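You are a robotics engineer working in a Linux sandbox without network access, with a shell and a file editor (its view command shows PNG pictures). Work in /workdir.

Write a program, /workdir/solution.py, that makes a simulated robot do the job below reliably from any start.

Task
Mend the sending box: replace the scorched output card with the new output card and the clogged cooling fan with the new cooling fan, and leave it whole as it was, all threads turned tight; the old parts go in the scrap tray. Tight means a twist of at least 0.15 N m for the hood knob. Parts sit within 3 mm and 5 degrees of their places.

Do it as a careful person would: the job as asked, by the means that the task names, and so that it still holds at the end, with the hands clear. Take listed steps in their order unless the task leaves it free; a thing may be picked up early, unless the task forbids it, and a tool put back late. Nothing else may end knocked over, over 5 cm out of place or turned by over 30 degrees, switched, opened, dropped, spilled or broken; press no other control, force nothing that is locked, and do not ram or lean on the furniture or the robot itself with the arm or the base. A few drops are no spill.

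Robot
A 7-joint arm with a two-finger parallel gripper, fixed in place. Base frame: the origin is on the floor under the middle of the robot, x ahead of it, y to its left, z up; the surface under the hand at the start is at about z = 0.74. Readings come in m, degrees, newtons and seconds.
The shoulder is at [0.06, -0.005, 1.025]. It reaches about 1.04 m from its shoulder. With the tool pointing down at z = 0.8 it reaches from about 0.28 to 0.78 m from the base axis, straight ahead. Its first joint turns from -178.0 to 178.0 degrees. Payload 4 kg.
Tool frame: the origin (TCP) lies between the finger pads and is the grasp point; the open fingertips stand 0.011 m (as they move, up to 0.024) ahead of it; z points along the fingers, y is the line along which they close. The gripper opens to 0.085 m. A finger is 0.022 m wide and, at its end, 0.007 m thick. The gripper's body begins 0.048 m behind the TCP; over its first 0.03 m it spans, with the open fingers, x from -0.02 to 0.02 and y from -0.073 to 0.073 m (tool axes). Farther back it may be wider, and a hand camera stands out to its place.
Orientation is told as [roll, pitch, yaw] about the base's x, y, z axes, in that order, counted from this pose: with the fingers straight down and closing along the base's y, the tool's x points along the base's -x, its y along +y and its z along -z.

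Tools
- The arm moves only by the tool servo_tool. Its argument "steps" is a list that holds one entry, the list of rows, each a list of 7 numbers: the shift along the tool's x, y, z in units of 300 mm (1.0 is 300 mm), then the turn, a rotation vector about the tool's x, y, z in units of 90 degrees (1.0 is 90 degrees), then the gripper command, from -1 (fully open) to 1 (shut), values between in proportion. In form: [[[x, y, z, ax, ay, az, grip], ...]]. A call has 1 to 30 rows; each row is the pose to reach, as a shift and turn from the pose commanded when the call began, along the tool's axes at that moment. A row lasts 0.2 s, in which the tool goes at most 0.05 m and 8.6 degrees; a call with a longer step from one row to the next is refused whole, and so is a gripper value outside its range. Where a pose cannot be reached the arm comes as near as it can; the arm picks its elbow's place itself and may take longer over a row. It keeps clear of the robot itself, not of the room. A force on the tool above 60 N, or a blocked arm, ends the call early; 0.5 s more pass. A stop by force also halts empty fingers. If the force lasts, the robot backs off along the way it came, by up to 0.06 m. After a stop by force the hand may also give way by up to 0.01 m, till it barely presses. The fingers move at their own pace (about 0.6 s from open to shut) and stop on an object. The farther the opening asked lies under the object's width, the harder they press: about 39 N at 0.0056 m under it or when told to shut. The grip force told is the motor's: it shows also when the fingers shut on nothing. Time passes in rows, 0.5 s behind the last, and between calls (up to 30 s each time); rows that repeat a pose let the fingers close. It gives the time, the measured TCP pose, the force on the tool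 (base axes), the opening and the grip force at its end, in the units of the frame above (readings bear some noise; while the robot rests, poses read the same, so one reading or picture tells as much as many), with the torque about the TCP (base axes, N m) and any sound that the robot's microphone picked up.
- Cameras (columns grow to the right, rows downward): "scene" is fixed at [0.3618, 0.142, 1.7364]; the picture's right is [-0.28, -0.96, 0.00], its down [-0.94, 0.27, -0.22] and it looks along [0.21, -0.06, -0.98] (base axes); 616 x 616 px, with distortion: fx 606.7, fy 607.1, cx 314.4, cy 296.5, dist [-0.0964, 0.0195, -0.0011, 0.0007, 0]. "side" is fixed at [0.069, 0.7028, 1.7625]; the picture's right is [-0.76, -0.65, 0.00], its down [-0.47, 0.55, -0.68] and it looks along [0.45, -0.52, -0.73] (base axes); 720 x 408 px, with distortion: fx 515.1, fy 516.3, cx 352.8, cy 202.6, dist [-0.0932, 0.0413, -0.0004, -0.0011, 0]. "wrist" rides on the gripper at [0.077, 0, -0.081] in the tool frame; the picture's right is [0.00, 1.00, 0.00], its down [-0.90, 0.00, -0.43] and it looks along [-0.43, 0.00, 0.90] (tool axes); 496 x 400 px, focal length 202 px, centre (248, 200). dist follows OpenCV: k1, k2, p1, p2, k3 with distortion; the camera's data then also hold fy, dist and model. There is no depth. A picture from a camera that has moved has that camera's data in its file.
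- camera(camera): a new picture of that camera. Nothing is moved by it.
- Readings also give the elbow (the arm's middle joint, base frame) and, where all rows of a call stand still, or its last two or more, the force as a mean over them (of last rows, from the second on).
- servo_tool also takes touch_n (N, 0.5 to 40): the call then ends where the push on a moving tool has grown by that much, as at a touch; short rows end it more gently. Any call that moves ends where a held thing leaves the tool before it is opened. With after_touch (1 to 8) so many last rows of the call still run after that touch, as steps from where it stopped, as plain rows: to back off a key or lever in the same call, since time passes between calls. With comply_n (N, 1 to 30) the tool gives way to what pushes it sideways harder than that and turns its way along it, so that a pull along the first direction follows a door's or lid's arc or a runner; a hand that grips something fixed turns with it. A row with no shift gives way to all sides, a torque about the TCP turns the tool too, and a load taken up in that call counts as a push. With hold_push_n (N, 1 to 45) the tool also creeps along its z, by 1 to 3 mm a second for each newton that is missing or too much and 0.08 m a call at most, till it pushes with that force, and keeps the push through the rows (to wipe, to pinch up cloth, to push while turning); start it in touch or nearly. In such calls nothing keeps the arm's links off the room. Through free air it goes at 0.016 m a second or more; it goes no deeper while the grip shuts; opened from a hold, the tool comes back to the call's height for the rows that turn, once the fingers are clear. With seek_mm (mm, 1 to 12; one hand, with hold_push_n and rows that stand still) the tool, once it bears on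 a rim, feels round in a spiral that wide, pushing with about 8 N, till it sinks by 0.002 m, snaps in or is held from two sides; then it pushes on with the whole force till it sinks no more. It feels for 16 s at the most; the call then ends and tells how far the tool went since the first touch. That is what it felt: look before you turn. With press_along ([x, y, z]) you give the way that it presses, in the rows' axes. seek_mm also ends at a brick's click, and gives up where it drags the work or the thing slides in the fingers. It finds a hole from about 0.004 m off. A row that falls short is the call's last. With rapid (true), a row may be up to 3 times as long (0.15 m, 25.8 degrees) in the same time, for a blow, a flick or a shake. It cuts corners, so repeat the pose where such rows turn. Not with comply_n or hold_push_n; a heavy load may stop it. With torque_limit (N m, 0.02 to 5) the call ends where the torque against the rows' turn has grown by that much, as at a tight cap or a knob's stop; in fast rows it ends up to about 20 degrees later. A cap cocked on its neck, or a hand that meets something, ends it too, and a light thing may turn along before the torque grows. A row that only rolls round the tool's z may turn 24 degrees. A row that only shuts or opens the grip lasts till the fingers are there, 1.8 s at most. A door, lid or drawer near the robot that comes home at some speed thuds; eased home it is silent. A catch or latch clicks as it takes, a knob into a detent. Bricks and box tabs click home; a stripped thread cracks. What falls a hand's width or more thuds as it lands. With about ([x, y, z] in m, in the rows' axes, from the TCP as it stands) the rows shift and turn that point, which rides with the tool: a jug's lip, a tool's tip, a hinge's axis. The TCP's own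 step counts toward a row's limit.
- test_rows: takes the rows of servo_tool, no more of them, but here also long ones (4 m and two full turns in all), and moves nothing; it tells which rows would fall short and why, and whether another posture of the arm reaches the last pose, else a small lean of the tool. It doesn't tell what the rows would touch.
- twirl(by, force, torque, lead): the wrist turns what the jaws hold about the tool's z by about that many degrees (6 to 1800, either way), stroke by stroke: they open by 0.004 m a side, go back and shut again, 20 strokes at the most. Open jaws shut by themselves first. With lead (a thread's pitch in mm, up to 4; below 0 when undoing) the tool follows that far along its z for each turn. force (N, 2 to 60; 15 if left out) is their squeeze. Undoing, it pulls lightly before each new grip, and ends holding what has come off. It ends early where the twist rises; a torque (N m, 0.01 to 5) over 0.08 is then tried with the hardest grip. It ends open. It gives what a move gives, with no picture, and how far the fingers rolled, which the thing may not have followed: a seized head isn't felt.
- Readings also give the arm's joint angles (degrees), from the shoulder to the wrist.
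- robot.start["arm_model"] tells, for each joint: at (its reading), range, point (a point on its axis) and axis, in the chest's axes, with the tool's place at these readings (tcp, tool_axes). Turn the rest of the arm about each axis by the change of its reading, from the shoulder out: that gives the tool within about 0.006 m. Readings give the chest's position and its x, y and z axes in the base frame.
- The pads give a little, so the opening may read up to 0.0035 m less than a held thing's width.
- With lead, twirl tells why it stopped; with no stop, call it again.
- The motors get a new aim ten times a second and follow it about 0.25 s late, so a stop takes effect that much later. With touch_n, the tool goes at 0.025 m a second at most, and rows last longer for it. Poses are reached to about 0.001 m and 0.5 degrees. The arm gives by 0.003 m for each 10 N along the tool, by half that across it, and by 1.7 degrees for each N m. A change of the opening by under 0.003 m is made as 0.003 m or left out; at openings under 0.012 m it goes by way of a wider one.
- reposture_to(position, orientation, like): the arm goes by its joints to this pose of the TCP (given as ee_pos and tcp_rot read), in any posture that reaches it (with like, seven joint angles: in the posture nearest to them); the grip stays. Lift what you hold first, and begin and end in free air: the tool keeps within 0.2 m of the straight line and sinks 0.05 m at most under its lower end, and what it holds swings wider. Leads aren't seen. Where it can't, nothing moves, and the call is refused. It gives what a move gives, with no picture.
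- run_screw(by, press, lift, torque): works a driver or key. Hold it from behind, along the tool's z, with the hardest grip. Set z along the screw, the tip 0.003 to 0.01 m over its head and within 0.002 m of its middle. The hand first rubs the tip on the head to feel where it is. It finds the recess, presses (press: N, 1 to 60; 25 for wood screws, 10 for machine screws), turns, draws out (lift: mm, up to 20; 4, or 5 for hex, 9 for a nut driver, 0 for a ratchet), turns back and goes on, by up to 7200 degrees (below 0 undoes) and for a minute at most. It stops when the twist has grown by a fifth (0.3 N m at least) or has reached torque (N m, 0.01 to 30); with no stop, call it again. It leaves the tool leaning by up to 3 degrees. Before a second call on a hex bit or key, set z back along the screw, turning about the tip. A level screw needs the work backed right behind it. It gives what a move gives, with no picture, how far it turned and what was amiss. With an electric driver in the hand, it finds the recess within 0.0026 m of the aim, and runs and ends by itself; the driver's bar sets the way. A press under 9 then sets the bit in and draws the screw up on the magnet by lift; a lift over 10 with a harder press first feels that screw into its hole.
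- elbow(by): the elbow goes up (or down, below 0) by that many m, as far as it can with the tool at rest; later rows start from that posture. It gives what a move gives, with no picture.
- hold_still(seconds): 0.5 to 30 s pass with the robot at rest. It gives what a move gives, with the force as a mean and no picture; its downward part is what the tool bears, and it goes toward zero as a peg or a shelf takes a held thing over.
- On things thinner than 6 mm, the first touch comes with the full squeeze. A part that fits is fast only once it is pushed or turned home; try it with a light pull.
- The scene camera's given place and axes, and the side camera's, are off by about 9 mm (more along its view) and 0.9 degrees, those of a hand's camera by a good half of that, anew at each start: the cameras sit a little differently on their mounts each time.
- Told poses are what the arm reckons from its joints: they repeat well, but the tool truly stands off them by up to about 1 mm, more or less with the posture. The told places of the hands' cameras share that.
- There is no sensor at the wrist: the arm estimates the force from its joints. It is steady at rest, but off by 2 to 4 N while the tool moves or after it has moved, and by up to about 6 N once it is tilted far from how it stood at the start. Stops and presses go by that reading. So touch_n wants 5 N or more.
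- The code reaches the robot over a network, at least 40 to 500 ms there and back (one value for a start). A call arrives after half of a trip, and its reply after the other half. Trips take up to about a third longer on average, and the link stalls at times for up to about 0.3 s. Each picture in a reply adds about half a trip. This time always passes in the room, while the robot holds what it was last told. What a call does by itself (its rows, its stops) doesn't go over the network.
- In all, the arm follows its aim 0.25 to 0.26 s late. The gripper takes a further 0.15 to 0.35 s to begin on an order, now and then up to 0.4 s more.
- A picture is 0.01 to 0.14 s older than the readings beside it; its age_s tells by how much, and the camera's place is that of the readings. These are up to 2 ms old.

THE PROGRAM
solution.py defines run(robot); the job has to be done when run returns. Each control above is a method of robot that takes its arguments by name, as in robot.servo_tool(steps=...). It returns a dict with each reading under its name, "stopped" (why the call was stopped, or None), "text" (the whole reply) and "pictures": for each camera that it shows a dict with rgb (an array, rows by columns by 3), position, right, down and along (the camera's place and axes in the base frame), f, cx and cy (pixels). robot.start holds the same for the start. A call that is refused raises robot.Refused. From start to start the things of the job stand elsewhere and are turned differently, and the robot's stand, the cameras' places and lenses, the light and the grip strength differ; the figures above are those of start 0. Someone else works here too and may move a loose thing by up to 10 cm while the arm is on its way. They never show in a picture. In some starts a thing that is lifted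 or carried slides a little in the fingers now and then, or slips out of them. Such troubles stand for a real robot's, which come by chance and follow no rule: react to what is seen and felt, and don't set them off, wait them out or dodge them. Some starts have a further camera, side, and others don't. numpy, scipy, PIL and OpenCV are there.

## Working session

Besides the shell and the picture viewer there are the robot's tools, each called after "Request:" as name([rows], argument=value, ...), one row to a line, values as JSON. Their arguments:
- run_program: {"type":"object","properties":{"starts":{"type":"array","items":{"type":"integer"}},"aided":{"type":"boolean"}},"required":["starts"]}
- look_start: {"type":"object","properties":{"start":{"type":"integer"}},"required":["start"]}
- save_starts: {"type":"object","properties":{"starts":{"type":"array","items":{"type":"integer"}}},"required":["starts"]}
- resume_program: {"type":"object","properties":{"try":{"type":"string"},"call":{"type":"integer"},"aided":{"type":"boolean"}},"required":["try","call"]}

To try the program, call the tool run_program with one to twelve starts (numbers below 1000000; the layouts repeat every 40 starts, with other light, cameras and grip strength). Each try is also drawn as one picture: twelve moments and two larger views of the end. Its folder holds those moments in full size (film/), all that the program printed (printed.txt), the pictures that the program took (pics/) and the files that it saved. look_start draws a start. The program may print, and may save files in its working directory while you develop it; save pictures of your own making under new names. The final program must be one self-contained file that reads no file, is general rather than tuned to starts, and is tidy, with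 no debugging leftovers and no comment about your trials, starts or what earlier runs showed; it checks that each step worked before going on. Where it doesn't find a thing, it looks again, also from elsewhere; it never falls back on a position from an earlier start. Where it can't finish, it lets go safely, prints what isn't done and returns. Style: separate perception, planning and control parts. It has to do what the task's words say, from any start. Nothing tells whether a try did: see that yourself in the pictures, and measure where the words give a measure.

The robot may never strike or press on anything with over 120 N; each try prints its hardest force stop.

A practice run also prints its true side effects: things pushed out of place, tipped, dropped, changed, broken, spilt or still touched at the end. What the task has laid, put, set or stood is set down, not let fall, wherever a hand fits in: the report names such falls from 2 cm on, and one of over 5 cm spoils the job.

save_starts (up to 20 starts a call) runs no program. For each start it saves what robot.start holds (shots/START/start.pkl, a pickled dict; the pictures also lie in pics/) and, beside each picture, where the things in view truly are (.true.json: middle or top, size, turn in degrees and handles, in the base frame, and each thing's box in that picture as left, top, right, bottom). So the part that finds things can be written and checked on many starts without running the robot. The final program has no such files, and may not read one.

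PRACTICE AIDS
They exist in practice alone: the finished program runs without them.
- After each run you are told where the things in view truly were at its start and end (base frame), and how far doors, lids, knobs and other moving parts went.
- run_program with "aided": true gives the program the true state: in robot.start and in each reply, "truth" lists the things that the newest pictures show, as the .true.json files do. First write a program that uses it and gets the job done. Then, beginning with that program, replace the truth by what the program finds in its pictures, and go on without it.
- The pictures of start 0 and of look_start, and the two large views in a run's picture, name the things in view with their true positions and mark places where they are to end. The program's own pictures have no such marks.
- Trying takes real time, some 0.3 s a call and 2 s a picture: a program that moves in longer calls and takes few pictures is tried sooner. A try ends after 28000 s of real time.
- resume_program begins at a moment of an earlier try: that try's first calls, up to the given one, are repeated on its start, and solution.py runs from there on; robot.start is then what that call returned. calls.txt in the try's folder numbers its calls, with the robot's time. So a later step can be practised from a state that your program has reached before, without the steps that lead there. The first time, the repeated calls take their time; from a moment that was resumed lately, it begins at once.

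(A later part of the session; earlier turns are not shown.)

```bash
cd /workdir && cat src/55_hand.py src/60_job.py
```

```text
class Hand:
    """Moves about over the bench, takes things and sets them down."""

    def __init__(self, arm, reach, bench):
        self.arm, self.reach, self.bench = arm, reach, bench
        self.thing = None       # what is held
        self.held = None        # its pose in the tool frame
        self.hold = None        # the hold that the fingers are in, until they are drawn off

    def _points(self, opening):
        """Points in the tool frame all over the hand, as it is and at this opening, and over its load."""
        widths = {int(np.clip(round(1000 * width), 0, 85)) for width in (self.arm.reply["width"], opening)}
        points = [hand_points(width)[::2] for width in widths]
        if self.thing:
            points += [self.held.to_world(part.skin(0.006)) for part in self.thing.kind.shape]
        return np.vstack(points)

    def go(self, goal, opening=FULL_OPENING, clear=False):
        """Take the tool to a pose, raised till it is clear if so asked, by a route that is clear of everything."""
        arm = self.arm
        points = self._points(arm.reply["width"] if self.thing else opening)
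        goal = self.reach.nearest(goal)
        if clear:
            goal = raised_clear(self.bench, self.reach, goal, points)
        if not self.thing:
            arm.opening = opening
        arm.travel(plan_route(self.bench, self.reach, arm.aim, goal, points, 0.025 if self.thing else 0.04, arm.roll))

    def slide(self, goal, step):
        """Take the tool straight to a pose, or as near as is in reach."""
        self.arm.travel([self.reach.nearest(pose) for pose in self.arm.line_to(goal, step)])

    def lift(self, height, step=0.004):
        self.slide(self.arm.aim.raised(height), step)

    def close_in(self, thing, tool, hold):
        """From above, bring the open fingers round a thing."""
        arm, self.hold = self.arm, hold
        self.slide(tool.ahead(-0.03), 0.01)
        if arm.feel(tool, step=0.004, force=8) and arm.pose.gap(tool)[0] > 0.002:
            raise Trouble(f"the fingers met something on their way to the {thing.name}")
        arm.move(tool)

    def grip(self, thing, pose):
        """Shut the fingers on a thing at this pose; the pads centre it and square it to the closing line."""
        if not self.arm.close_on(self.hold.width):
            self.bench.lose(thing, pose)
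            raise Trouble(f"the fingers did not close on the {thing.name}")
        held = self.arm.pose.inverse() @ pose
        closing = held.R @ toward(self.hold.across)
        square = turn(np.degrees(np.cross(closing, vec(0, np.sign(closing[1]), 0))))
        self.thing, self.held = thing, Pose(held.p * (1, 0, 1), square @ held.R)
        self.bench.lose(thing, pose)

    def tool_for(self, pose):
        """The tool's pose that puts the held thing at this pose."""
        return pose @ self.held.inverse()

    def height_over(self, pose):
        return (self.arm.pose @ self.held).p[2] - pose.p[2]

    def choose(self, goals):
        """The best of the goals for the present grip."""
        choice = plan_set_down(self.bench, self.reach, self.thing, self.held.inverse(), self.hold, goals)
        if choice is None:
            raise Trouble(f"the {self.thing.name} sits too awkwardly in the fingers")
        return choice[1]

    def lower(self, goal):
        """Lower the held thing until it bears on something. Returns whether that was about at the goal."""
        self.go(self.tool_for(goal.raised(0.035)))
        if self.arm.feel(self.tool_for(goal.raised(-0.016))) and self.height_over(goal) < 0.018:
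            return True
        self.lift(0.03)
        return False

    def let_go(self):
        """Open the fingers and draw them off."""
        arm = self.arm
        arm.set_opening(open_width(self.hold))
        if self.thing:
            self.thing.pose = arm.pose @ self.held
        self.thing = self.hold = None
        self.slide(arm.aim.ahead(-APPROACH), 0.008)

    def note_drop(self):
        if self.thing:
            self.bench.lose(self.thing, self.arm.pose @ self.held)
            self.thing = None


def believable(sighting):
    return sighting is not None and sighting.score > 0.35 and sighting.support > 0.55


def nearest_alike(pose, former, turns):
    """Of the poses that look the same, the one that is turned least from the former."""
    return min((pose @ Pose(R=symmetry) for symmetry in turns), key=lambda other: other.gap(former)[1])


class Lookout:
    """Takes the hand's camera round and keeps what is believed about the bench up to date."""

    def __init__(self, hand):
        self.hand, self.arm, self.reach, self.bench = hand, hand.arm, hand.reach, hand.bench
        self.survey = []        # pictures of the whole work area
        self.views = {}         # for each loose thing: its last sighting and the pictures of it

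    def look_from(self, poses):
        pictures = []
        if self.arm.aim.gap(poses[-1])[1] < self.arm.aim.gap(poses[0])[1]:
            poses = poses[::-1]
        for pose in poses:
            self.hand.go(pose, clear=True)
            pictures.append(self.arm.look())
        return pictures

    def overview(self, shift=(0.0, 0.0)):
        """Pictures of the whole work area from high up."""
        front = self.bench.front
        stations = ((-0.13, 0.17, 150), (-0.07, 0.02, 215), (-0.13, -0.20, 160))
        return self.look_from([hand_pose(front.to_world((x + shift[0], y + shift[1], 0.27)), front.yaw + yaw)
                               for x, y, yaw in stations])

    def _load(self, picture):
        """The held thing as a cover in a picture."""
        return [(self.hand.thing.kind.shape, picture.tool @ self.hand.held)] if self.hand.thing else []

    # ---- the box

    def discover_box(self, cameras):
        """Find the closed box, and by it the bench's level and the hand camera's true place."""
        arm, reach, bench = self.arm, self.reach, self.bench
        doubt, sighting = (8, 8, 8, 1, 1, 6), None
        for camera in cameras:
            if not believable(sighting):
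                sighting = search(CLOSED_BOX, [arm.look(camera)], disc(vec(0.55, 0, bench.level), 0.55, 0.008), doubt=doubt)
        if not believable(sighting):
            bearing = wrap(reach.bearing(arm.pose.p) + 40, 120)
            self.hand.go(hand_pose(reach.shoulder + 0.4 * toward(bearing) + UP * 0.05, bearing + 180))
            raise Trouble("the box is not in sight")
        centre = bench.under(sighting.pose).p
        bearing = reach.bearing(centre)
        swings = (-120, -40, 40, 120) if arm.roll < 0 else (120, 40, -40, -120)
        poses = view_poses(reach, centre, swings, 0.18)
        poses += [hand_pose(centre + UP * 0.17, bearing + 180 + swings[-1] * 0.75, lean_toward(bearing + side, 24))
                  for side in (-75, 75)]
        pictures = [self.look_from([pose])[0] for pose in poses]
        sighting = search(CLOSED_BOX, pictures[:1], disc(centre, 0.14, CLOSED_BOX.grain), doubt=doubt)
        if not believable(sighting):
            raise Trouble("the box is not where it seemed to be")
        mount, fit = calibrate(pictures, bench.under(sighting.pose))
        if fit.support < 0.75:
            raise Trouble("the views of the box do not agree")
        arm.mount, bench.level, self.survey = mount, fit.pose.p[2], pictures[:4]
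        bench.front = standing(fit.pose.p, bearing + wrap(fit.pose.yaw - bearing, 180))
        bench.place_box(bench.front)
        bench.seat(bench.hood, HOOD_SEAT)
        bench.seat(bench.knob, KNOB_SEAT)

    def measure_box(self, pictures):
        """Bring the box's pose up to date. Returns whether it was near where it was believed."""
        bench = self.bench
        shape, covers = BOX_SHAPE, [(thing.kind.shape, thing.pose) for thing in bench.seats]
        if bench.hood in bench.seats:
            shape, covers = [part for part in CLOSED_SHAPE if part.colour != "yellow"], []
        fit = fit_pose(pictures, shape, bench.box.pose, (3, 3, 0.3, 0.1, 0.1, 2), (8, 4, 2, 2),
                       covers + self._load(pictures[-1]))
        if fit.support > 0.6:
            bench.place_box(bench.under(fit.pose))
        return fit.support > 0.6

    def find_box(self):
        """Look for the box where it was, and round about if it has been moved. Returns the pictures."""
        bench = self.bench
        kind, turns = (CLOSED_BOX, HALF_TURNS) if bench.hood in bench.seats else (BOX, [UPRIGHT])
        for height in (0.17, 0.26):
            pictures = self.look_from(view_poses(self.reach, bench.box.pose.p, height=height))
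            if self.measure_box(pictures):
                return pictures
            sighting = search(kind, pictures, disc(bench.box.pose.p, 0.15, kind.grain))
            if believable(sighting):
                bench.place_box(nearest_alike(bench.under(sighting.pose), bench.box.pose, turns))
                if self.measure_box(pictures):
                    return pictures
        raise Trouble("the box is not to be seen")

    def check_seated(self, thing):
        """Look whether a part that was fitted is in its place."""
        pictures = self.find_box()
        sighting = Evidence(pictures, thing.kind.shape[:1], self.bench.solids([thing])).sighting(
            thing.pose, (2, 2, 3, 2, 2, 2), thing.kind.grain)
        if sighting.support < 0.35 or sighting.support > 0.7 and sighting.pose.gap(thing.pose)[0] > 0.004:
            self.bench.lose(thing, thing.pose)
            raise Trouble(f"the {thing.name} does not sit in its place")

    # ---- loose things

    def seek(self, thing, pictures, centre, radius, tumbled=True, rests=None):
        """The best sighting of a thing within a radius."""
        bench, kind = self.bench, thing.kind

        def ground(step):
            points = disc(centre * (1, 1, 0) + UP * bench.level, radius, step)
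            return points[bench.on_bench(points)]

        others = bench.solids([thing])
        sightings = [search(kind, pictures, ground(kind.grain), others, rests)]
        if tumbled and kind.holds:
            places = np.vstack([ground(2 * kind.grain) + UP * height for height in np.arange(0.004, 0.11, 2 * kind.grain)])
            guesses = [pose for pose in (thing.pose, thing.last) if pose is not None]
            sightings.append(search_tumbled(kind, pictures, places, bench.level - 0.001, others, guesses))
        return max(sightings, key=merit)

    def accept(self, thing, sighting, pictures):
        """Believe a sighting; a thing that looks alike both ways round keeps the way it had."""
        bench, former = self.bench, thing.pose or thing.last
        thing.pose, self.views[thing] = sighting.pose, (sighting, pictures)
        if thing is bench.hood:
            thing.pose = nearest_alike(thing.pose, former, HALF_TURNS)
        if thing is bench.knob:
            thing.pose = knob_the_right_way(pictures, thing.pose)
        if sighting.shape is CARD_OVER_HOLDER:
            bench.holder.pose = bench.under(thing.pose)

    def inspect(self, thing, earlier=()):
        """Look closely where a thing is believed to be. Returns whether it is there."""
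        large = thing.kind.shape[0].half.max() > 0.05
        pictures = [*earlier, *self.look_from(close_views(self.reach, thing, 0.15 if large else 0.10))]
        sighting = self.seek(thing, pictures, thing.pose.p, 0.03, tumbled=False)
        if earlier or merit(sighting) < 1.4:
            sighting = self.seek(thing, pictures, thing.pose.p, 0.03)
        if believable(sighting):
            self.accept(thing, sighting, pictures)
        else:
            self.bench.lose(thing, thing.pose)
        return believable(sighting)

    def find(self, thing):
        """Look closely at a loose thing; if it is not where it was believed, look round there, then all over."""
        if thing.pose is not None and self.inspect(thing):
            return
        for shift in ([None] if thing.last else []) + [(0, 0), (0.05, 0.07), (-0.04, -0.07)]:
            if shift is None:
                centre, radius = self.bench.under(thing.last).p, 0.22
                height = 0.28 if thing is self.bench.hood else 0.17
                pictures = self.look_from(view_poses(self.reach, centre, (-110, -35, 35, 110), height))
            else:
                centre, radius, pictures = self.bench.front.p, 0.5, self.overview(shift)
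            if self.bench.hood.pose is not None:
                self.measure_box(pictures)
            sighting = self.seek(thing, pictures, centre, radius)
            if merit(sighting) > 0.6:
                self.accept(thing, sighting, pictures)
                if self.inspect(thing, pictures):
                    return
        raise GiveUp(f"the {thing.name} is not to be found")

    def locate(self, thing):
        if thing in self.bench.seats:
            self.find_box()
        else:
            self.find(thing)

    def confirm(self, thing):
        """One more look from where the hand is. Returns whether the thing is about where it was believed."""
        former, picture = thing.pose, self.arm.look()
        if thing in self.bench.seats:
            seen = self.measure_box([picture])
            thing.pose = nearest_alike(thing.pose, former, thing.kind.turns)
            return seen
        sighting, views = self.views[thing]
        others = self.bench.solids([thing]) + self._load(picture)
        alone, jointly = (fit_pose(pictures, sighting.shape, former, np.minimum(sighting.doubt, 1), (3, 2, 2), others,
                                   lookalikes(others, sighting.shape[0].colour))
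                          for pictures in ([picture], [*views, picture]))
        seen = alone.support > 0.5 or alone.count < 8
        if seen:
            thing.pose = jointly.pose
        return seen

    # ---- the held thing

    def check_grip(self, picture, widely=False):
        """Refit how the held thing sits in the fingers. Returns whether the picture shows that well."""
        hand = self.hand
        fit = pose_in_hand(hand.thing.kind, picture, hand.held, self.bench.solids(), widely)
        sure = fit.count >= 12 and fit.support > (0.55 if widely else 0.72)
        if sure:
            hand.held = fit.pose
        return sure

    def measure_grip(self, spot):
        """Hold the thing over a spot of bare bench to see how it sits in the fingers."""
        self.hand.go(hand_pose(spot + UP * 0.09, yaw_and_lean(self.arm.aim)[0]))
        return self.check_grip(self.arm.look(), widely=True)


# ======================================================================
# The job
# ======================================================================

class Job:
    """The steps of the repair. Each begins with an empty hand and may be begun again after a Trouble."""

    TIGHT = 0.3     # N m
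    ATTEMPTS = 6

    def __init__(self, robot):
        self.robot, self.arm, self.reach, self.bench = robot, Arm(robot), Reach(robot.start), Bench()
        self.hand = Hand(self.arm, self.reach, self.bench)
        self.lookout = Lookout(self.hand)
        self.slot = None        # the seat of the scorched card
        bench = self.bench
        self.steps = [("find the box", lambda: self.lookout.discover_box(sorted(robot.start["pictures"]))),
                      ("find the tray and the spare parts", self.find_parts),
                      ("take off the hood knob", self.take_off_knob),
                      ("take off the hood", self.take_off_hood),
                      ("tell the scorched card from the sound one", self.inspect_inside),
                      ("put the scorched card in the scrap tray", lambda: self.scrap(bench.old_card)),
                      ("fit the new card", lambda: self.fit_part(bench.new_card, self.slot, self.push_card_home)),
                      ("put the clogged fan in the scrap tray", lambda: self.scrap(bench.old_fan)),
                      ("fit the new fan", lambda: self.fit_part(bench.new_fan, FAN_SOCKET, self.sink_fan)),
                      ("put the hood back", self.fit_hood),
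                      ("screw the hood knob on tight", self.fit_knob)]

    def work(self):
        while self.steps:
            self.persist(*self.steps[0])
            self.steps.pop(0)

    def persist(self, name, step):
        for _ in range(self.ATTEMPTS):
            try:
                self.empty_hand()
                return step()
            except Trouble as trouble:
                print(f"{name}: {trouble}")
                if isinstance(trouble, Dropped):
                    self.hand.note_drop()
        raise GiveUp(f"could not {name}")

    def finish(self):
        """Set down what is still held and draw the hand clear."""
        self.persist("draw the hand clear", lambda: self.hand.go(self.arm.aim.at_height(self.bench.level + 0.28)))

    # ---- taking things and putting them by

    def free_spots(self, thing):
        """Free places for a thing: the hood in front of the tray, others in front of the box."""
        bench, front = self.bench, self.bench.front
        wish = front.to_world((-0.13, -0.02, 0))
        if thing is bench.hood:
            wish = bench.under(bench.tray.pose).p - 0.16 * front.R[:, 0]
        spots = free_spots(bench, self.reach, thing, self.lookout.survey, wish)
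        if not spots:
            raise GiveUp(f"there is no free place for the {thing.name}")
        return spots

    def parking(self, thing, spots=4):
        yaws = np.arange(0, 360, 180 if thing is self.bench.hood else 45)
        return lays_on(thing, self.free_spots(thing)[:spots], self.bench.front.yaw + yaws)

    def park(self, goals):
        """Set the held thing down on the bench."""
        goal = self.hand.choose(goals)
        if not self.hand.lower(goal):
            self.bench.blocked.append(goal.p)
            raise Trouble(f"the place for the {self.hand.thing.name} is not free")
        self.hand.let_go()

    def empty_hand(self):
        if self.hand.thing:
            self.park(self.parking(self.hand.thing))
        elif self.hand.hold:
            self.hand.let_go()

    def reach_for(self, thing, move):
        """Bring the open fingers round a thing, with a last look on the way."""
        thing.pose = move.pose
        self.hand.go(move.tool.ahead(-APPROACH), open_width(move.hold))
        if not self.lookout.confirm(thing):
            raise Trouble(f"the {thing.name} is no longer where it was")
        self.hand.close_in(thing, thing.pose @ move.pose.inverse() @ move.tool, move.hold)

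    def take(self, thing, move):
        self.reach_for(thing, move)
        self.hand.grip(thing, thing.pose)
        self.hand.lift(0.028, 0.003)

    def pick_up(self, thing, goals, firmly=False):
        """Take a thing just seen such that it can go to one of the goals, setting it down on the way if need be."""
        bench, reach = self.bench, self.reach
        for _ in range(3):
            move = plan_move(bench, reach, thing, thing.pose, goals, firmly)
            if move:
                return self.take(thing, move)
            stations = rate_stations(bench, reach, thing, self.parking(thing, spots=1), goals, firmly)
            move = plan_move(bench, reach, thing, thing.pose, stations)
            if move is None:
                break
            self.take(thing, move)
            self.park(stations)
            self.lookout.find(thing)
        raise Trouble(f"there is no way to grip the {thing.name}")

    def put_aside(self, thing):
        """See to it that a thing stands free on the bench."""
        self.lookout.locate(thing)
        if thing in self.bench.seats or not self.bench.stands_free(thing):
            self.pick_up(thing, self.parking(thing))
            self.park(self.parking(thing))

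    # ---- opening the box

    def find_parts(self):
        lookout, bench = self.lookout, self.bench
        lookout.survey += lookout.overview()
        edges = [bench_edge(lookout.survey, bench.front.p, bench.front.yaw + side + np.arange(-3, 4)) for side in (90, 180)]
        bench.edges = [edge for edge in edges if edge]
        for thing in (bench.tray, bench.puller, bench.new_card, bench.new_fan):
            sighting = lookout.seek(thing, lookout.survey, bench.front.p, 0.42, tumbled=False, rests=thing.kind.rests[:1])
            if sighting and sighting.score > 0.4:
                lookout.accept(thing, sighting, lookout.survey)
        for thing in (bench.tray, bench.new_card, bench.new_fan):
            if thing.pose is None:
                lookout.find(thing)

    def take_off_knob(self):
        hand, arm, bench, knob = self.hand, self.arm, self.bench, self.bench.knob
        if knob not in bench.seats:
            return self.put_aside(knob)
        if not self.lookout.confirm(knob):
            self.lookout.find_box()
        move = plan_move(bench, self.reach, knob, knob.pose, [(0, knob.pose)], firmly=True)
        if move is None:
            raise GiveUp("the hood knob is out of reach")
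        self.reach_for(knob, move)
        for _ in range(8):
            arm.twirl(by=-1800, lead=-1.0)
            if arm.stopped:
                break
        if "still held" not in arm.stopped:
            if "nothing" in arm.stopped:
                bench.lose(knob, knob.pose)
            raise Trouble("the knob has not come off into the fingers: " + arm.stopped)
        hand.grip(knob, arm.pose @ move.tool.inverse() @ move.pose)
        hand.lift(0.025)
        self.park(self.parking(knob))

    def take_off_hood(self):
        self.put_aside(self.bench.hood)

    def inspect_inside(self):
        bench = self.bench
        pictures = self.lookout.look_from(view_poses(self.reach, bench.box.pose.to_world((0.03, 0, 0)), (-25, 25), 0.15))
        sighting = search(BOX, pictures, disc(bench.box.pose.p, 0.12, BOX.grain))
        if not believable(sighting):
            raise Trouble("the open box is not to be seen")
        if sighting.pose.gap(bench.box.pose)[1] > 90:
            bench.hood.pose = bench.hood.pose @ Pose(R=about_z(180))
        bench.place_box(bench.under(sighting.pose))
        blueness = [card_blueness(pictures, bench.box.pose @ slot) for slot in CARD_SLOTS]
        if not abs(blueness[0] - blueness[1]) > 0.2:
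            raise Trouble("the two cards look alike")
        self.slot, other = (CARD_SLOTS[i] for i in np.argsort(blueness))
        for thing, seat in ((bench.old_card, self.slot), (bench.sound_card, other), (bench.old_fan, FAN_SOCKET)):
            bench.seat(thing, seat)

    # ---- swapping the parts

    def scrap(self, thing):
        hand, lookout, bench = self.hand, self.lookout, self.bench
        lookout.locate(thing)
        if bench.in_tray(thing):
            return
        self.pick_up(thing, tray_places(bench, thing))
        hand.go(hand.tool_for(hand.choose(tray_places(bench, thing))), clear=True)
        if not lookout.confirm(bench.tray):
            lookout.find(bench.tray)
        if not hand.lower(hand.choose(tray_places(bench, thing))):
            lookout.find(bench.tray)
            raise Trouble(f"the {thing.name} did not come down on the tray's floor")
        hand.let_go()
        lookout.find(thing)
        if not bench.in_tray(thing):
            raise Trouble(f"the {thing.name} has not stayed in the tray")

    def seat_goals(self, seat, turns):
        return [(0, self.bench.box.pose @ seat @ Pose(R=turned)) for turned in turns]

    def fetch(self, thing, seat, turns):
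        """Take a thing for fitting. Returns its seat, turned as suits the grip."""
        self.lookout.find(thing)
        self.pick_up(thing, self.seat_goals(seat, turns), firmly=True)
        return self.bench.box.pose.inverse() @ self.hand.choose(self.seat_goals(seat, turns))

    def over(self, seat, height):
        """The tool's pose that holds the thing so high over a seat."""
        return self.hand.tool_for((self.bench.box.pose @ seat).raised(height))

    def height_over(self, seat):
        return self.hand.height_over(self.bench.box.pose @ seat)

    def hover(self, seat, height):
        """Bring the held thing over its seat and measure the box from there. Returns the picture."""
        for _ in range(2):
            if self.arm.aim.gap(self.over(seat, height))[0] < 0.04:
                self.hand.slide(self.over(seat, height), 0.006)
            else:
                self.hand.go(self.over(seat, height))
            picture = self.arm.look()
            if self.lookout.measure_box([picture]):
                return picture
            self.lookout.find_box()
        raise Trouble("the box does not show well from over it")

    def fit_part(self, thing, seat, insert):
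        hand, lookout = self.hand, self.lookout
        seat = self.fetch(thing, seat, HALF_TURNS)
        for attempt in range(4):
            if attempt or not lookout.check_grip(self.hover(seat, 0.045)):
                lookout.measure_grip(self.free_spots(thing)[0][1])
                hand.choose(self.seat_goals(seat, [UPRIGHT]))
            self.hover(seat, 0.02)
            hand.slide(self.over(seat, 0.017), 0.004)
            if insert(seat):
                hand.let_go()
                self.bench.seat(thing, seat)
                return lookout.check_seated(thing)
            print(f"The {thing.name} did not go in.")
            hand.lift(0.025, 0.003)
        raise Trouble(f"the {thing.name} does not go in with this grip")

    def push_card_home(self, seat):
        arm = self.arm
        arm.feel(self.over(seat, -0.004), 0.001)
        if self.height_over(seat) > 0.0065 and self.hand.hold.across == 0:
            arm.seek(push=20)
        return arm.heard("snap") or self.height_over(seat) < 0.011 and arm.press(40, "snap")

    def sink_fan(self, seat):
        self.arm.feel(self.over(seat, -0.008))
        if self.height_over(seat) > 0.005:
            self.arm.seek(push=8)
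        return self.height_over(seat) < 0.005

    # ---- closing the box

    def fit_hood(self):
        hand, arm, bench = self.hand, self.arm, self.bench
        if bench.hood.pose is not None:
            self.lookout.find_box()
        seat = self.fetch(bench.hood, HOOD_SEAT, [UPRIGHT])
        hand.go(self.over(seat, 0.105))
        for _ in range(2):
            self.lookout.check_grip(arm.look(), widely=True)
            hand.slide(self.over(seat, 0.105), 0.01)
            arm.feel(self.over(seat, -0.006), 0.004, force=8)
            if 0.003 < self.height_over(seat) < 0.03:
                arm.seek(push=10)
            if abs(self.height_over(seat)) < 0.003:
                hand.let_go()
                bench.seat(bench.hood, seat)
                return self.lookout.check_seated(bench.hood)
            hand.lift(0.105 - self.height_over(seat), 0.008)
        raise Trouble("the hood did not go down over the post")

    def start_knob(self, seat):
        """Slide the held knob onto the post. A touch on the hood's bar tells how high it sits in the fingers."""
        hand, arm = self.hand, self.arm
        beside = seat.shifted(vec(0, 0.032, 0))
        hand.slide(self.over(beside, 0.022), 0.008)
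        if not arm.feel(self.over(beside, -0.008), 0.001, force=5):
            return False
        hand.held = arm.pose.inverse() @ (arm.pose @ hand.held).raised(-self.height_over(seat))
        hand.slide(self.over(beside, 0.016), 0.004)
        self.hover(seat, 0.016)
        hand.slide(self.over(seat, 0.014), 0.004)
        arm.feel(self.over(seat, 0.0), 0.001, force=5)
        if self.height_over(seat) > 0.008:
            arm.seek(push=8)
        return 0.003 < self.height_over(seat) < 0.008

    def fit_knob(self):
        hand, arm, bench, knob = self.hand, self.arm, self.bench, self.bench.knob
        if knob in bench.seats:
            self.take_off_knob()
        seat = self.fetch(knob, KNOB_SEAT, KNOB.turns[::3])
        held = hand.held
        self.lookout.check_grip(self.hover(seat, 0.03), widely=True)
        if hand.held.gap(held)[1] > 8 or abs(hand.held.p[0] - held.p[0]) > 0.004:
            raise Trouble("the knob has slid in the fingers")
        hand.held = held
        if not self.start_knob(seat):
            hand.lift(0.02)
            raise Trouble("the knob did not slide onto the post")
        hand.thing, tight = None, 0
        bench.seat(knob, seat)
        for _ in range(8):
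            arm.twirl(by=1800, lead=1.0, torque=self.TIGHT)
            tight += "rose to the torque" in arm.stopped
            if tight == 2 or "nothing" in arm.stopped:
                break
        down = self.height_over(seat) < 0.003
        hand.let_go()
        self.lookout.check_seated(knob)
        if not (tight and down):
            raise Trouble("the knob is not tight")


def run(robot):
    job = Job(robot)
    try:
        job.work()
    except (GiveUp, robot.Refused) as reason:
        print(f"Giving up: {reason}. Not done: " + "; ".join(name for name, _ in job.steps) + ".")
    else:
        print("The box is mended.")
    try:
        job.finish()
    except (GiveUp, robot.Refused) as reason:
        print(f"Giving up: {reason}.")
```

```bash
cd /workdir && cat src/30_vision.py src/35_scene.py
```

```text
# ======================================================================
# Perception: pictures
# ======================================================================

COLOUR_STEPS = {"dark": vec(-1, -1, -1) / 3, "black": vec(-1, -1, -1) / 3, "blue": vec(-1, 0, 1),
                "unblue": vec(1, 0, -1), "inky": vec(-0.6, -0.4, 0.6), "yellow": vec(0.5, 0.5, -1),
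                "green": vec(-1, 1.5, -0.5), "red": vec(1, -0.5, -0.5)}
LOOKALIKES = {"black": ("black", "unblue", "sooty"), "inky": ("inky", "blue", "sooty", "black", "unblue"),
              "sooty": ("inky", "blue", "black", "unblue"), "blue": ("inky",), "yellow": ("yellow",), "red": ("red",)}


def lookalikes(solids, colour):
    """Those parts of the solids that could be taken for something of this colour."""
    return [([part for part in shape if part.colour in LOOKALIKES.get(colour, ())], pose) for shape, pose in solids]


def told_eye(data):
    """A camera's pose as its picture tells it."""
    return Pose(data["position"], Rotation.from_matrix(np.c_[data["right"], data["down"], data["along"]]).as_matrix())


class Picture:
    """A camera's picture, with colours scaled so that the bench reads as grey 1.

    For the hand camera, the tool's pose, the camera's place on it and the jaws' opening are given.
    """

    def __init__(self, data, tool=None, mount=None, opening=None):
        self.tool, self.opening = tool, opening
        self.eye = told_eye(data) if tool is None else tool @ mount
        self.focal = vec(data["f"], data.get("fy", data["f"]))
        self.centre = vec(data["cx"], data["cy"]) - 0.5
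        self.distortion = np.asarray(data.get("dist", np.zeros(5)), dtype=float)
        rgb = np.asarray(data["rgb"], dtype=np.float32)
        self.rgb = rgb / self._bench_grey(rgb)
        self.size = np.array(rgb.shape[1::-1])

    @staticmethod
    def _bench_grey(rgb):
        pixels = rgb[::4, ::4].reshape(-1, 3) + 1
        level = pixels.mean(axis=1)
        pixels = pixels[level > 0.5 * np.percentile(level, 80)]
        tint = np.log(pixels / pixels.mean(axis=1, keepdims=True))
        usual, chosen = np.zeros(3), pixels
        for spread in (0.35, 0.2, 0.1):
            near = np.linalg.norm(tint - usual, axis=1) < spread
            if near.sum() > 50:
                usual, chosen = np.median(tint[near], axis=0), pixels[near]
        return np.median(chosen, axis=0).astype(np.float32)

    def likeness(self, colour):
        """How well each pixel fits a colour, from 0 to 1."""
        red, green, blue = np.moveaxis(cv2.GaussianBlur(self.rgb, (0, 0), 0.7), 2, 0)
        level = (red + green + blue) / 3
        bluish, yellowish, reddish, greenish = (
            excess / (level + 0.1) for excess in (blue - red, green - blue, red - green, green - np.maximum(red, blue)))
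        recipes = {
            "blue": lambda: ramp(bluish, 0.2, 0.45),
            "unblue": lambda: ramp(bluish, 0.45, 0.2),
            "inky": lambda: ramp(greenish, 0.1, 0.0) * np.maximum(ramp(bluish, 0.2, 0.45),
                                                                  ramp(bluish, 0.06, 0.16) * ramp(level, 0.7, 0.5)),
            "yellow": lambda: ramp(yellowish, 0.25, 0.5) * ramp(greenish, 0.1, 0.0),
            "red": lambda: ramp(reddish, 0.3, 0.6),
            "green": lambda: ramp(greenish, 0.05, 0.15),
            "dark": lambda: ramp(level, 0.75, 0.4),
            "black": lambda: ramp(level, 0.7, 0.38) * ramp(np.max([bluish, reddish, 2 * greenish], axis=0), 0.45, 0.25),
            "sooty": lambda: (np.maximum(ramp(level, 0.75, 0.5), ramp(np.abs(bluish), 0.25, 0.45))
                              * ramp(reddish, 0.75, 0.55) * ramp(greenish, 0.1, 0.0) * ramp(yellowish, 0.55, 0.4)),
            "dusty": lambda: (ramp(yellowish, 0.025, 0.09) * ramp(yellowish, 0.45, 0.3)
                              * ramp(reddish, 0.25, 0.15) * ramp(greenish, 0.08, 0.02)),
            "level": lambda: np.log(level + 0.1)}
        return recipes[colour]()

    def pixels(self, points):
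        """Where points given in the camera's frame show."""
        flat = points[..., :2] / np.maximum(points[..., 2:], 1e-3)
        if self.distortion.any():
            k1, k2, p1, p2, k3 = self.distortion
            x, y = np.moveaxis(np.clip(flat, -1.2, 1.2), -1, 0)
            r2 = x * x + y * y
            radial = 1 + r2 * (k1 + r2 * (k2 + r2 * k3))
            flat = np.stack([x * radial + 2 * p1 * x * y + p2 * (r2 + 2 * x * x),
                             y * radial + p1 * (r2 + 2 * y * y) + 2 * p2 * x * y], axis=-1)
        return flat * self.focal + self.centre

    def project(self, points):
        return self.pixels(self.eye.to_local(points))

    def rays(self, pixels):
        flat = (pixels - self.centre) / self.focal
        if self.distortion.any():
            flat = cv2.undistortPoints(flat[:, None], np.eye(3), self.distortion)[:, 0]
        return np.c_[flat, np.ones(len(flat))] @ self.eye.R.T

    def shows(self, points, covers=()):
        """Which points are in the picture and behind neither the hand nor the covers."""
        local = self.eye.to_local(points)
        pixels = self.pixels(local)
        seen = (local[:, 2] > 0.02) & np.all((pixels >= 3) & (pixels <= self.size - 4), axis=1)
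        if self.tool is not None:
            covers = [*covers, (hand_shape(self.opening), self.tool)]
        for shape, pose in covers:
            eye, inside = pose.to_local(self.eye.p), pose.to_local(points)
            for part in shape:
                seen[seen] = ~part.hides(eye, inside[seen], 0.001)
        return seen

    def blanked(self, image, covers=()):
        """The image with NaN at its border and where the hand or the covers show."""
        columns, rows = np.meshgrid(*(np.arange(1.5, side, 4) for side in self.size))
        far = self.eye.p + 3.0 * self.rays(np.c_[columns.ravel(), rows.ravel()])
        seen = np.kron(self.shows(far, covers).reshape(rows.shape), np.ones((4, 4), dtype=bool))
        image = np.where(seen[:image.shape[0], :image.shape[1]], image, np.nan).astype(np.float32)
        image[[0, -1]] = image[:, [0, -1]] = np.nan
        return image

    def lookup(self, image, points):
        """The image's values where points of the room show."""
        pixels = np.clip(np.rint(self.project(points)), 0, self.size - 1).astype(int)
        return image[pixels[..., 1], pixels[..., 0]]


def mean_of_known(values, axis=0, prior=1e-9):
    """Mean that skips NaN; prior counts as so many further values of 0."""
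    return np.nansum(values, axis=axis) / (np.isfinite(values).sum(axis=axis) + prior)


# ======================================================================
# Perception: fitting a shape's outline to the edges in pictures
# ======================================================================

Fit = namedtuple("Fit", "x pose support count spread")


def outline_points(picture, shape, pose, covers=(), backdrops=()):
    """Visible points of a shape's outline: (points in its frame, pixels, inward normals, colours).

    Points in line with one of the backdrops, which are coloured like the shape, are left out.
    """
    eye = pose.to_local(picture.eye.p)
    found = []
    for part in (part for part in shape if part.colour):
        ends = picture.project(pose.to_world(part.points))[part.ends]
        lengths = np.linalg.norm(ends[:, 1] - ends[:, 0], axis=1)
        counts = np.clip(lengths / 3, 1 if len(part.ends) > 12 else 2, 150).astype(int)
        points, edge = part.along_edges(counts * part.rim(eye) * (lengths > 0.5))
        placed = pose.to_world(points)
        pixels = picture.project(placed)
        inward = (ends[edge, 1] - ends[edge, 0])[:, ::-1] * (1, -1) / lengths[edge, None]
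        inward *= np.sign(np.sum((picture.project(pose.to_world(part.centre)) - pixels) * inward, axis=1))[:, None]
        keep = picture.shows(placed, covers)
        if backdrops:
            keep &= picture.shows(picture.eye.p + 5 * (placed - picture.eye.p), backdrops)
        lifted = points + 0.0008 * (eye - points) / np.linalg.norm(eye - points, axis=1, keepdims=True)
        for other in shape:
            if other is not part:
                keep &= ~other.hides(eye, lifted, 0.0003)
        found.append((points[keep], pixels[keep], inward[keep], np.full(keep.sum(), part.colour)))
    return [np.concatenate(column) for column in zip(*found)]


def edge_offsets(picture, pixels, normals, colours, reach):
    """For each outline pixel: how far inward its colour rises most steeply, and how steeply."""
    pitch = 0.5
    steps = np.arange(-reach - 1.5, reach + 1.5 + pitch / 2, pitch)
    line = pixels[:, None] + steps[None, :, None] * normals[:, None]
    along = normals[:, None, ::-1] * (0.8, -0.8)
    profiles = np.mean([cv2.remap(picture.rgb, (line + side * along).astype(np.float32), None, cv2.INTER_LINEAR,
                                  borderMode=cv2.BORDER_REPLICATE) for side in (-1, 0, 1)], axis=0)
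    rises = ndimage.gaussian_filter1d(profiles, 0.7 / pitch, axis=1, order=1, mode="nearest") / pitch
    slope = np.linalg.norm(rises, axis=2)
    for colour in set(colours) & set(COLOUR_STEPS):
        slope[colours == colour] = rises[colours == colour] @ COLOUR_STEPS[colour]
    inner = steps[1:-1]
    peaks = (slope[:, 1:-1] >= slope[:, :-2]) & (slope[:, 1:-1] > slope[:, 2:]) & (np.abs(inner) <= reach)
    score = np.where(peaks, slope[:, 1:-1], 0.0) * np.exp(-0.5 * (inner / reach) ** 2)
    rows, best = np.arange(len(pixels)), score.argmax(axis=1)
    before, peak, after = (slope[rows, best + k] for k in range(3))
    offset = inner[best] + pitch * 0.5 * (before - after) / np.minimum(before - 2 * peak + after, -1e-9)
    found = score[rows, best] > 0
    return np.where(found, offset, 0.0), np.where(found, peak, 0.0)


def fit_outline(pictures, shape, place, doubt, reaches, covers=(), backdrops=(), mount=None):
    """Fit parameters x so that the shape at place(x, picture) lies on the pictures' edges.

    doubt holds how far each parameter may well be from 0; reaches are the search widths in pixels
    of the successive rounds. With mount, mount(x) is the hand camera's place in the tool frame.
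    The fit's support is the share of the outline that was found.
    """
    doubt = np.asarray(doubt, dtype=float)
    x, support, count, spread = np.zeros(len(doubt)), 0.0, 0, doubt

    def eye_of(x, picture):
        return picture.eye if mount is None else picture.tool @ mount(x)

    def misses(x):
        return np.concatenate([
            np.sum(picture.pixels(eye_of(x, picture).to_local(place(x, picture).to_world(points))) * normals, axis=1)
            - goal for picture, points, normals, goal in matches])

    for reach in reaches:
        matches, strengths = [], []
        for picture in pictures:
            picture.eye = eye_of(x, picture)
            points, pixels, normals, colours = outline_points(picture, shape, place(x, picture), covers, backdrops)
            if len(points):
                offset, strength = edge_offsets(picture, pixels, normals, colours, reach)
                matches.append((picture, points, normals, np.sum(pixels * normals, axis=1) + offset))
                strengths += list(strength)
        count, support = len(strengths), 0.0
        if count < 8:
            break
        weights, scale, miss = ramp(np.array(strengths), 0.015, 0.06), max(0.5, reach / 4), misses(x)
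        slopes = np.stack([(misses(x + 0.01 * axis) - miss) / 0.01 for axis in np.eye(len(x))], axis=1)
        step = np.zeros(len(x))
        for width in (4 * scale, 2 * scale, scale, scale, scale):
            trust = weights / (1 + ((miss + slopes @ step) / width) ** 2) ** 2 / scale ** 2
            normal = slopes.T @ (slopes * trust[:, None]) + np.diag(doubt ** -2.0)
            step = -np.linalg.solve(normal, slopes.T @ (trust * miss) + x / doubt ** 2)
        x = x + step
        support = float(np.mean((np.abs(miss + slopes @ step) < 1.0) & (weights > 0.2)))
        spread = np.sqrt(np.diag(np.linalg.inv(normal)))
    return Fit(x, place(x, pictures[-1]), support, count, spread)


def fit_pose(pictures, shape, pose, doubt, reaches, covers=(), backdrops=()):
    """Refine the pose of a thing at rest; doubt is in mm and degrees, along the base's axes."""
    return fit_outline(pictures, shape, lambda x, _: pose.nudged(x), doubt, reaches, covers, backdrops)


# ======================================================================
# Perception: searching for things
# ======================================================================

# A thing as seen: its pose, the shape that shows of it, how free its pose is (as doubts for a fit),
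# how well its colours match, and the share of its outline that was found.
Sighting = namedtuple("Sighting", "pose shape doubt score support")
RESTING, TUMBLED = (5, 5, 0.6, 0.05, 0.05, 6), (4, 4, 4, 8, 8, 8)


class Evidence:
    """What a set of pictures says about a shape being at this or that place."""

    def __init__(self, pictures, shape, others=()):
        self.pictures, self.shape, self.others = pictures, shape, others
        self.parts = [part for part in shape if part.colour]
        self.blank_parts = [part for part in shape if part is CARD_TAB]
        self.maps = [{colour: picture.blanked(picture.likeness(colour), lookalikes(others, colour))
                      for colour in {part.colour for part in self.parts}} for picture in pictures]

    def _votes(self, places, smooth):
        """Each picture's map of the main colour at the places, after smooth(map, the part's size in pixels)."""
        part, votes = self.parts[0], []
        for picture, maps in zip(self.pictures, self.maps):
            size = part.half.max() * picture.focal[0] / np.median(np.linalg.norm(places - picture.eye.p, axis=1))
            votes.append(picture.lookup(smooth(np.nan_to_num(maps[part.colour]), size) + 0 * maps[part.colour], places))
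        return np.array(votes)

    def promising(self, places, axes):
        """Those of the places near which the pictures show the shape's main colour."""
        def widen(image, size):
            return cv2.dilate(image, np.ones((2 * int(0.4 * size) + 3,) * 2, np.uint8))
        if not len(places):
            return places
        return places[mean_of_known(self._votes(places + axes @ self.parts[0].centre, widen)) > 0.4]

    def blobs(self, places, count):
        """The places, well apart, where the pictures agree best on a patch of the main colour."""
        def stand_out(image, size):
            return cv2.GaussianBlur(image, (0, 0), 0.35 * size) - 0.8 * cv2.blur(image, (int(4 * size) + 1,) * 2)
        merit, found = mean_of_known(self._votes(places, stand_out), prior=1.0), []
        while len(found) < count and merit.max() > 0.08:
            found.append(places[merit.argmax()])
            merit[np.linalg.norm(places - found[-1], axis=1) < 1.2 * self.parts[0].half.max()] = 0.0
        return found

    def score(self, places, axes, margin):
        """For each pose: how well the colours just inside the outline differ from those outside."""
        axes = np.broadcast_to(axes, (len(places), 3, 3))
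        scores, sizes = [], []
        for part in self.parts:
            lengths = np.linalg.norm(np.diff(part.points[part.ends], axis=1)[:, 0], axis=1)
            counts = np.maximum(np.rint(2.5 * lengths / part.half.max()), 1).astype(int)
            points, edge = part.along_edges(counts)
            inner, outer = part.grown(points, -margin), part.grown(points, margin)
            lengths = (lengths / counts)[edge]
            for other in self.blank_parts:
                lengths = lengths * (other.distance(inner) > 0.001)
            inner, outer = (places[:, None] + ring @ axes.transpose(0, 2, 1) for ring in (inner, outer))
            gained, counted, whole = 0.0, 0.0, 0.0
            for picture, maps in zip(self.pictures, self.maps):
                eyes = ((picture.eye.p - places)[:, None] @ axes)[:, 0]
                breadth = np.abs(eyes) @ (part.half.prod() / part.half) / np.linalg.norm(eyes, axis=1) / part.half.max()
                weights = part.rim(eyes)[:, edge] * lengths * np.clip(breadth / margin - 0.7, 0.1, 1.0)[:, None]
                step = picture.lookup(maps[part.colour], inner) - picture.lookup(maps[part.colour], outer)
                gained += np.nansum(weights * step, axis=1)
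                counted += np.sum(weights * np.isfinite(step), axis=1)
                whole += weights.sum(axis=1)
            scores.append(gained / np.maximum(counted, whole * min(0.8, 1.2 / len(self.pictures)) + 1e-9))
            sizes.append(np.sqrt(part.half.prod() / part.half.min()))
        return np.average(scores, axis=0, weights=sizes)

    def best(self, places, attitudes, margin, count):
        """The best-scoring poses that lie well apart."""
        ranked = []
        for axes in attitudes if len(places) else ():
            scores = np.concatenate([self.score(batch, axes, margin)
                                     for batch in np.array_split(places, len(places) // 2000 + 1)])
            ranked += [(scores[i], Pose(places[i], axes)) for i in np.argsort(-scores)[:12]]
        chosen = []
        for score, pose in sorted(ranked, key=lambda entry: -entry[0]):
            if all(pose.gap(other)[0] > 4 * margin or pose.gap(other)[1] > 40 for other in chosen):
                chosen.append(pose)
                if len(chosen) == count:
                    break
        return chosen

    def evolve(self, centre, floor, margin, random):
        """The best pose in any attitude near a centre and above the floor, bred from random ones."""
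        size, corners = self.parts[0].half.max(), corners_of(self.shape, Pose())
        turns = Rotation.random(2000, random)
        places = centre - turns.apply(self.parts[0].centre) + random.normal(0, 0.2 * size, (len(turns), 3))
        for spread in (1.0, 0.8, 0.6, 0.45, 0.3, 0.2, 0.12, 0.0):
            axes = turns.as_matrix()
            places[:, 2] = np.maximum(places[:, 2], floor - (axes[:, 2] @ corners.T).min(axis=1))
            ranking = np.argsort(-self.score(places, axes, margin))[:int(8 + 50 * spread)]
            parents = np.resize(ranking, 600)
            noise = random.normal(0, spread, (len(parents), 6)) * (np.arange(len(parents)) >= len(ranking))[:, None]
            places = places[parents] + 0.14 * size * noise[:, :3]
            turns = Rotation.from_rotvec(15 * noise[:, 3:], degrees=True) * turns[parents]
        return Pose(places[0], turns[0].as_matrix())

    def sighting(self, pose, doubt, margin):
        """Refine a rough pose and rate the result."""
        pixel = min(np.linalg.norm(pose.p - picture.eye.p) / picture.focal[0] for picture in self.pictures)
        reach = float(np.clip(1.2 * margin / pixel, 3, 14))
        fit = fit_pose(self.pictures, self.shape, pose, doubt, (reach, reach / 2 + 1, 2, 2), self.others,
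                       lookalikes(self.others, self.parts[0].colour))
        score = float(self.score(fit.pose.p[None], fit.pose.R, margin)[0])
        return Sighting(fit.pose, self.shape, doubt, score, fit.support)


def merit(sighting):
    """How good a sighting is; one that needs a tumbled thing has to be clearly better."""
    return -1.0 if sighting is None else sighting.score + sighting.support - 0.06 * (sighting.doubt is TUMBLED)


def search(kind, pictures, supports, others=(), rests=None, doubt=RESTING):
    """The likeliest sighting of a thing that rests on one of the support points, or None."""
    sightings = []
    for rest in rests or kind.rests:
        evidence = Evidence(pictures, rest.shape, others)
        places = evidence.promising(supports + UP * rest.height, rest.axes)
        step = np.degrees(1.6 * kind.grain / evidence.parts[0].half.max())
        attitudes = [about_z(yaw) @ rest.axes for yaw in np.arange(0, rest.period, step)]
        sightings += [evidence.sighting(pose, doubt, kind.grain) for pose in evidence.best(places, attitudes, kind.grain, 3)]
    return max(sightings, key=merit, default=None)


def search_tumbled(kind, pictures, places, floor, others=(), guesses=()):
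    """The likeliest sighting of a thing in any attitude at one of the places or near a guess, or None."""
    evidence, random = Evidence(pictures, kind.shape, others), np.random.default_rng(0)
    poses = [evidence.evolve(centre, floor, kind.grain, random) for centre in evidence.blobs(places, 4) for _ in range(2)]
    return max((evidence.sighting(pose, TUMBLED, kind.grain) for pose in [*guesses, *poses]), key=merit, default=None)


# ======================================================================
# Perception: questions about the scene
# ======================================================================

def calibrate(pictures, box):
    """The hand camera's true place on its mount and the closed box's fit, from views all round it."""
    fit = fit_outline(pictures, CLOSED_SHAPE, lambda x, _: box.nudged([*x[:3], 0, 0, x[3]]),
                      (10, 10, 3, 3, 6, 6, 6, 1, 1, 1), (28, 18, 12, 7, 4, 2, 2),
                      mount=lambda x: CAMERA_MOUNT.nudged(x[4:]))
    mount = CAMERA_MOUNT.nudged(fit.x[4:])
    for picture in pictures:
        picture.eye = picture.tool @ mount
    return mount, fit


def colour_share(pictures, colour, points, covers=()):
    """How much of a colour shows at these points, over all pictures; NaN if they are hidden."""
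    values = np.concatenate([picture.lookup(picture.likeness(colour), points)[picture.shows(points, covers)]
                             for picture in pictures])
    return float(values.mean()) if len(values) else np.nan


def card_blueness(pictures, pose):
    """How much of a standing card's board, below and beside the tab, is still blue."""
    board = vec(*[(0, y, z) for y in np.linspace(-0.02, 0.02, 9) for z in (-0.008, -0.004, 0.0)])
    return colour_share(pictures, "blue", pose.to_world(board), [([CARD_TAB], pose)])


def plain_bench(pictures, points):
    """For each point of the bench's level: how surely some picture shows bare bench there."""
    plain = []
    for picture in pictures:
        odd = np.max([picture.likeness(colour) for colour in ("blue", "yellow", "red")], axis=0)
        odd = np.maximum(odd, ramp(picture.rgb.mean(axis=2), 0.45, 0.3))
        plain.append(np.nan_to_num(picture.lookup(picture.blanked(1 - odd), points), nan=0.0))
    return np.max(plain, axis=0)


def bench_edge(pictures, centre, directions):
    """The bench's edge that lies in about one of these directions: (outward normal, offset) or None."""
    images = [picture.blanked(picture.likeness("level")) for picture in pictures]
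    out, along = np.meshgrid(np.arange(0.12, 0.5, 0.004), np.linspace(-0.25, 0.25, 40), indexing="ij")
    strongest, edge = 0.08, None
    for direction in directions:
        normal = toward(direction)
        points = centre + out[..., None] * normal + along[..., None] * toward(direction + 90)
        levels = np.concatenate([picture.lookup(image, points) for picture, image in zip(pictures, images)], axis=1)
        for distance, steps in zip(out[1:-1, 0], levels[2:] - levels[:-2]):
            steps = steps[np.isfinite(steps)]
            if len(steps) > 25 and abs(np.median(steps)) > strongest:
                strongest, edge = abs(np.median(steps)), (normal, normal @ centre + distance)
    return edge


def shape_in_hand(kind, held):
    """The shape to look for in the hand. A card held by its tab shows end on."""
    if kind is NEW_CARD and abs(held.R[1, 0]) > 0.7:
        return CARD_END_ON, about_z(0 if held.R[0, 1] > 0 else 180)
    return kind.shape, UPRIGHT


def pose_in_hand(kind, picture, held, others, widely):
    """Refit a held thing's pose in the tool frame, widely if it may have slid or pivoted far."""
    shape, flip = shape_in_hand(kind, held)
    held = Pose(held.p, held.R @ flip)

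    def refit(start, doubt, reaches):
        fit = fit_outline([picture], shape, lambda x, _: picture.tool @ start.nudged(x), doubt, reaches, others,
                          lookalikes(others, shape[0].colour))
        return fit._replace(pose=start.nudged(fit.x))

    def rating(fit):
        pose = picture.tool @ fit.pose
        return (fit.support * min(fit.count / 20, 1) + evidence.score(pose.p[None], pose.R, 0.002)[0]
                - 0.003 * fit.pose.gap(held)[1] - 10 * fit.pose.gap(held)[0])

    fits = [refit(held, (1.0, 0.3, 0.7, 0.3, 1.5, 0.3), (3, 2, 2))]
    if widely:
        evidence = Evidence([picture], shape, others)
        slides = disc(np.zeros(3), 0.012, 0.0015)[:, [0, 2, 1]]
        attitudes = [picture.tool.R @ turn([0, pivot, 0]) @ held.R for pivot in range(-36, 37, 4)]
        starts = evidence.best(picture.tool.to_world(held.p + slides), attitudes, 0.002, 3)
        fits += [refit(start, (3, 0.3, 3, 0.3, 6, 0.3), (6, 4, 2, 2))
                 for start in [held] + [picture.tool.inverse() @ pose for pose in starts]]
    best = max(fits, key=rating) if widely else fits[0]
    return best._replace(pose=Pose(best.pose.p, best.pose.R @ flip))


def knob_the_right_way(pictures, pose):
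    """The knob's pose, or its pose end for end, so that the threaded hole is in its foot."""
    def hole(side):
        facing = [picture for picture in pictures if side * unit(pose.to_local(picture.eye.p))[2] > 0.25]
        face = pose.to_world(disc(UP * side * 0.008, 0.002, 0.001))
        share = colour_share(facing, "yellow", face) if facing else np.nan
        return 0.5 if np.isnan(share) else 1 - share
    return pose @ Pose(R=turn([180, 0, 0])) if hole(1) > hole(-1) else pose
```

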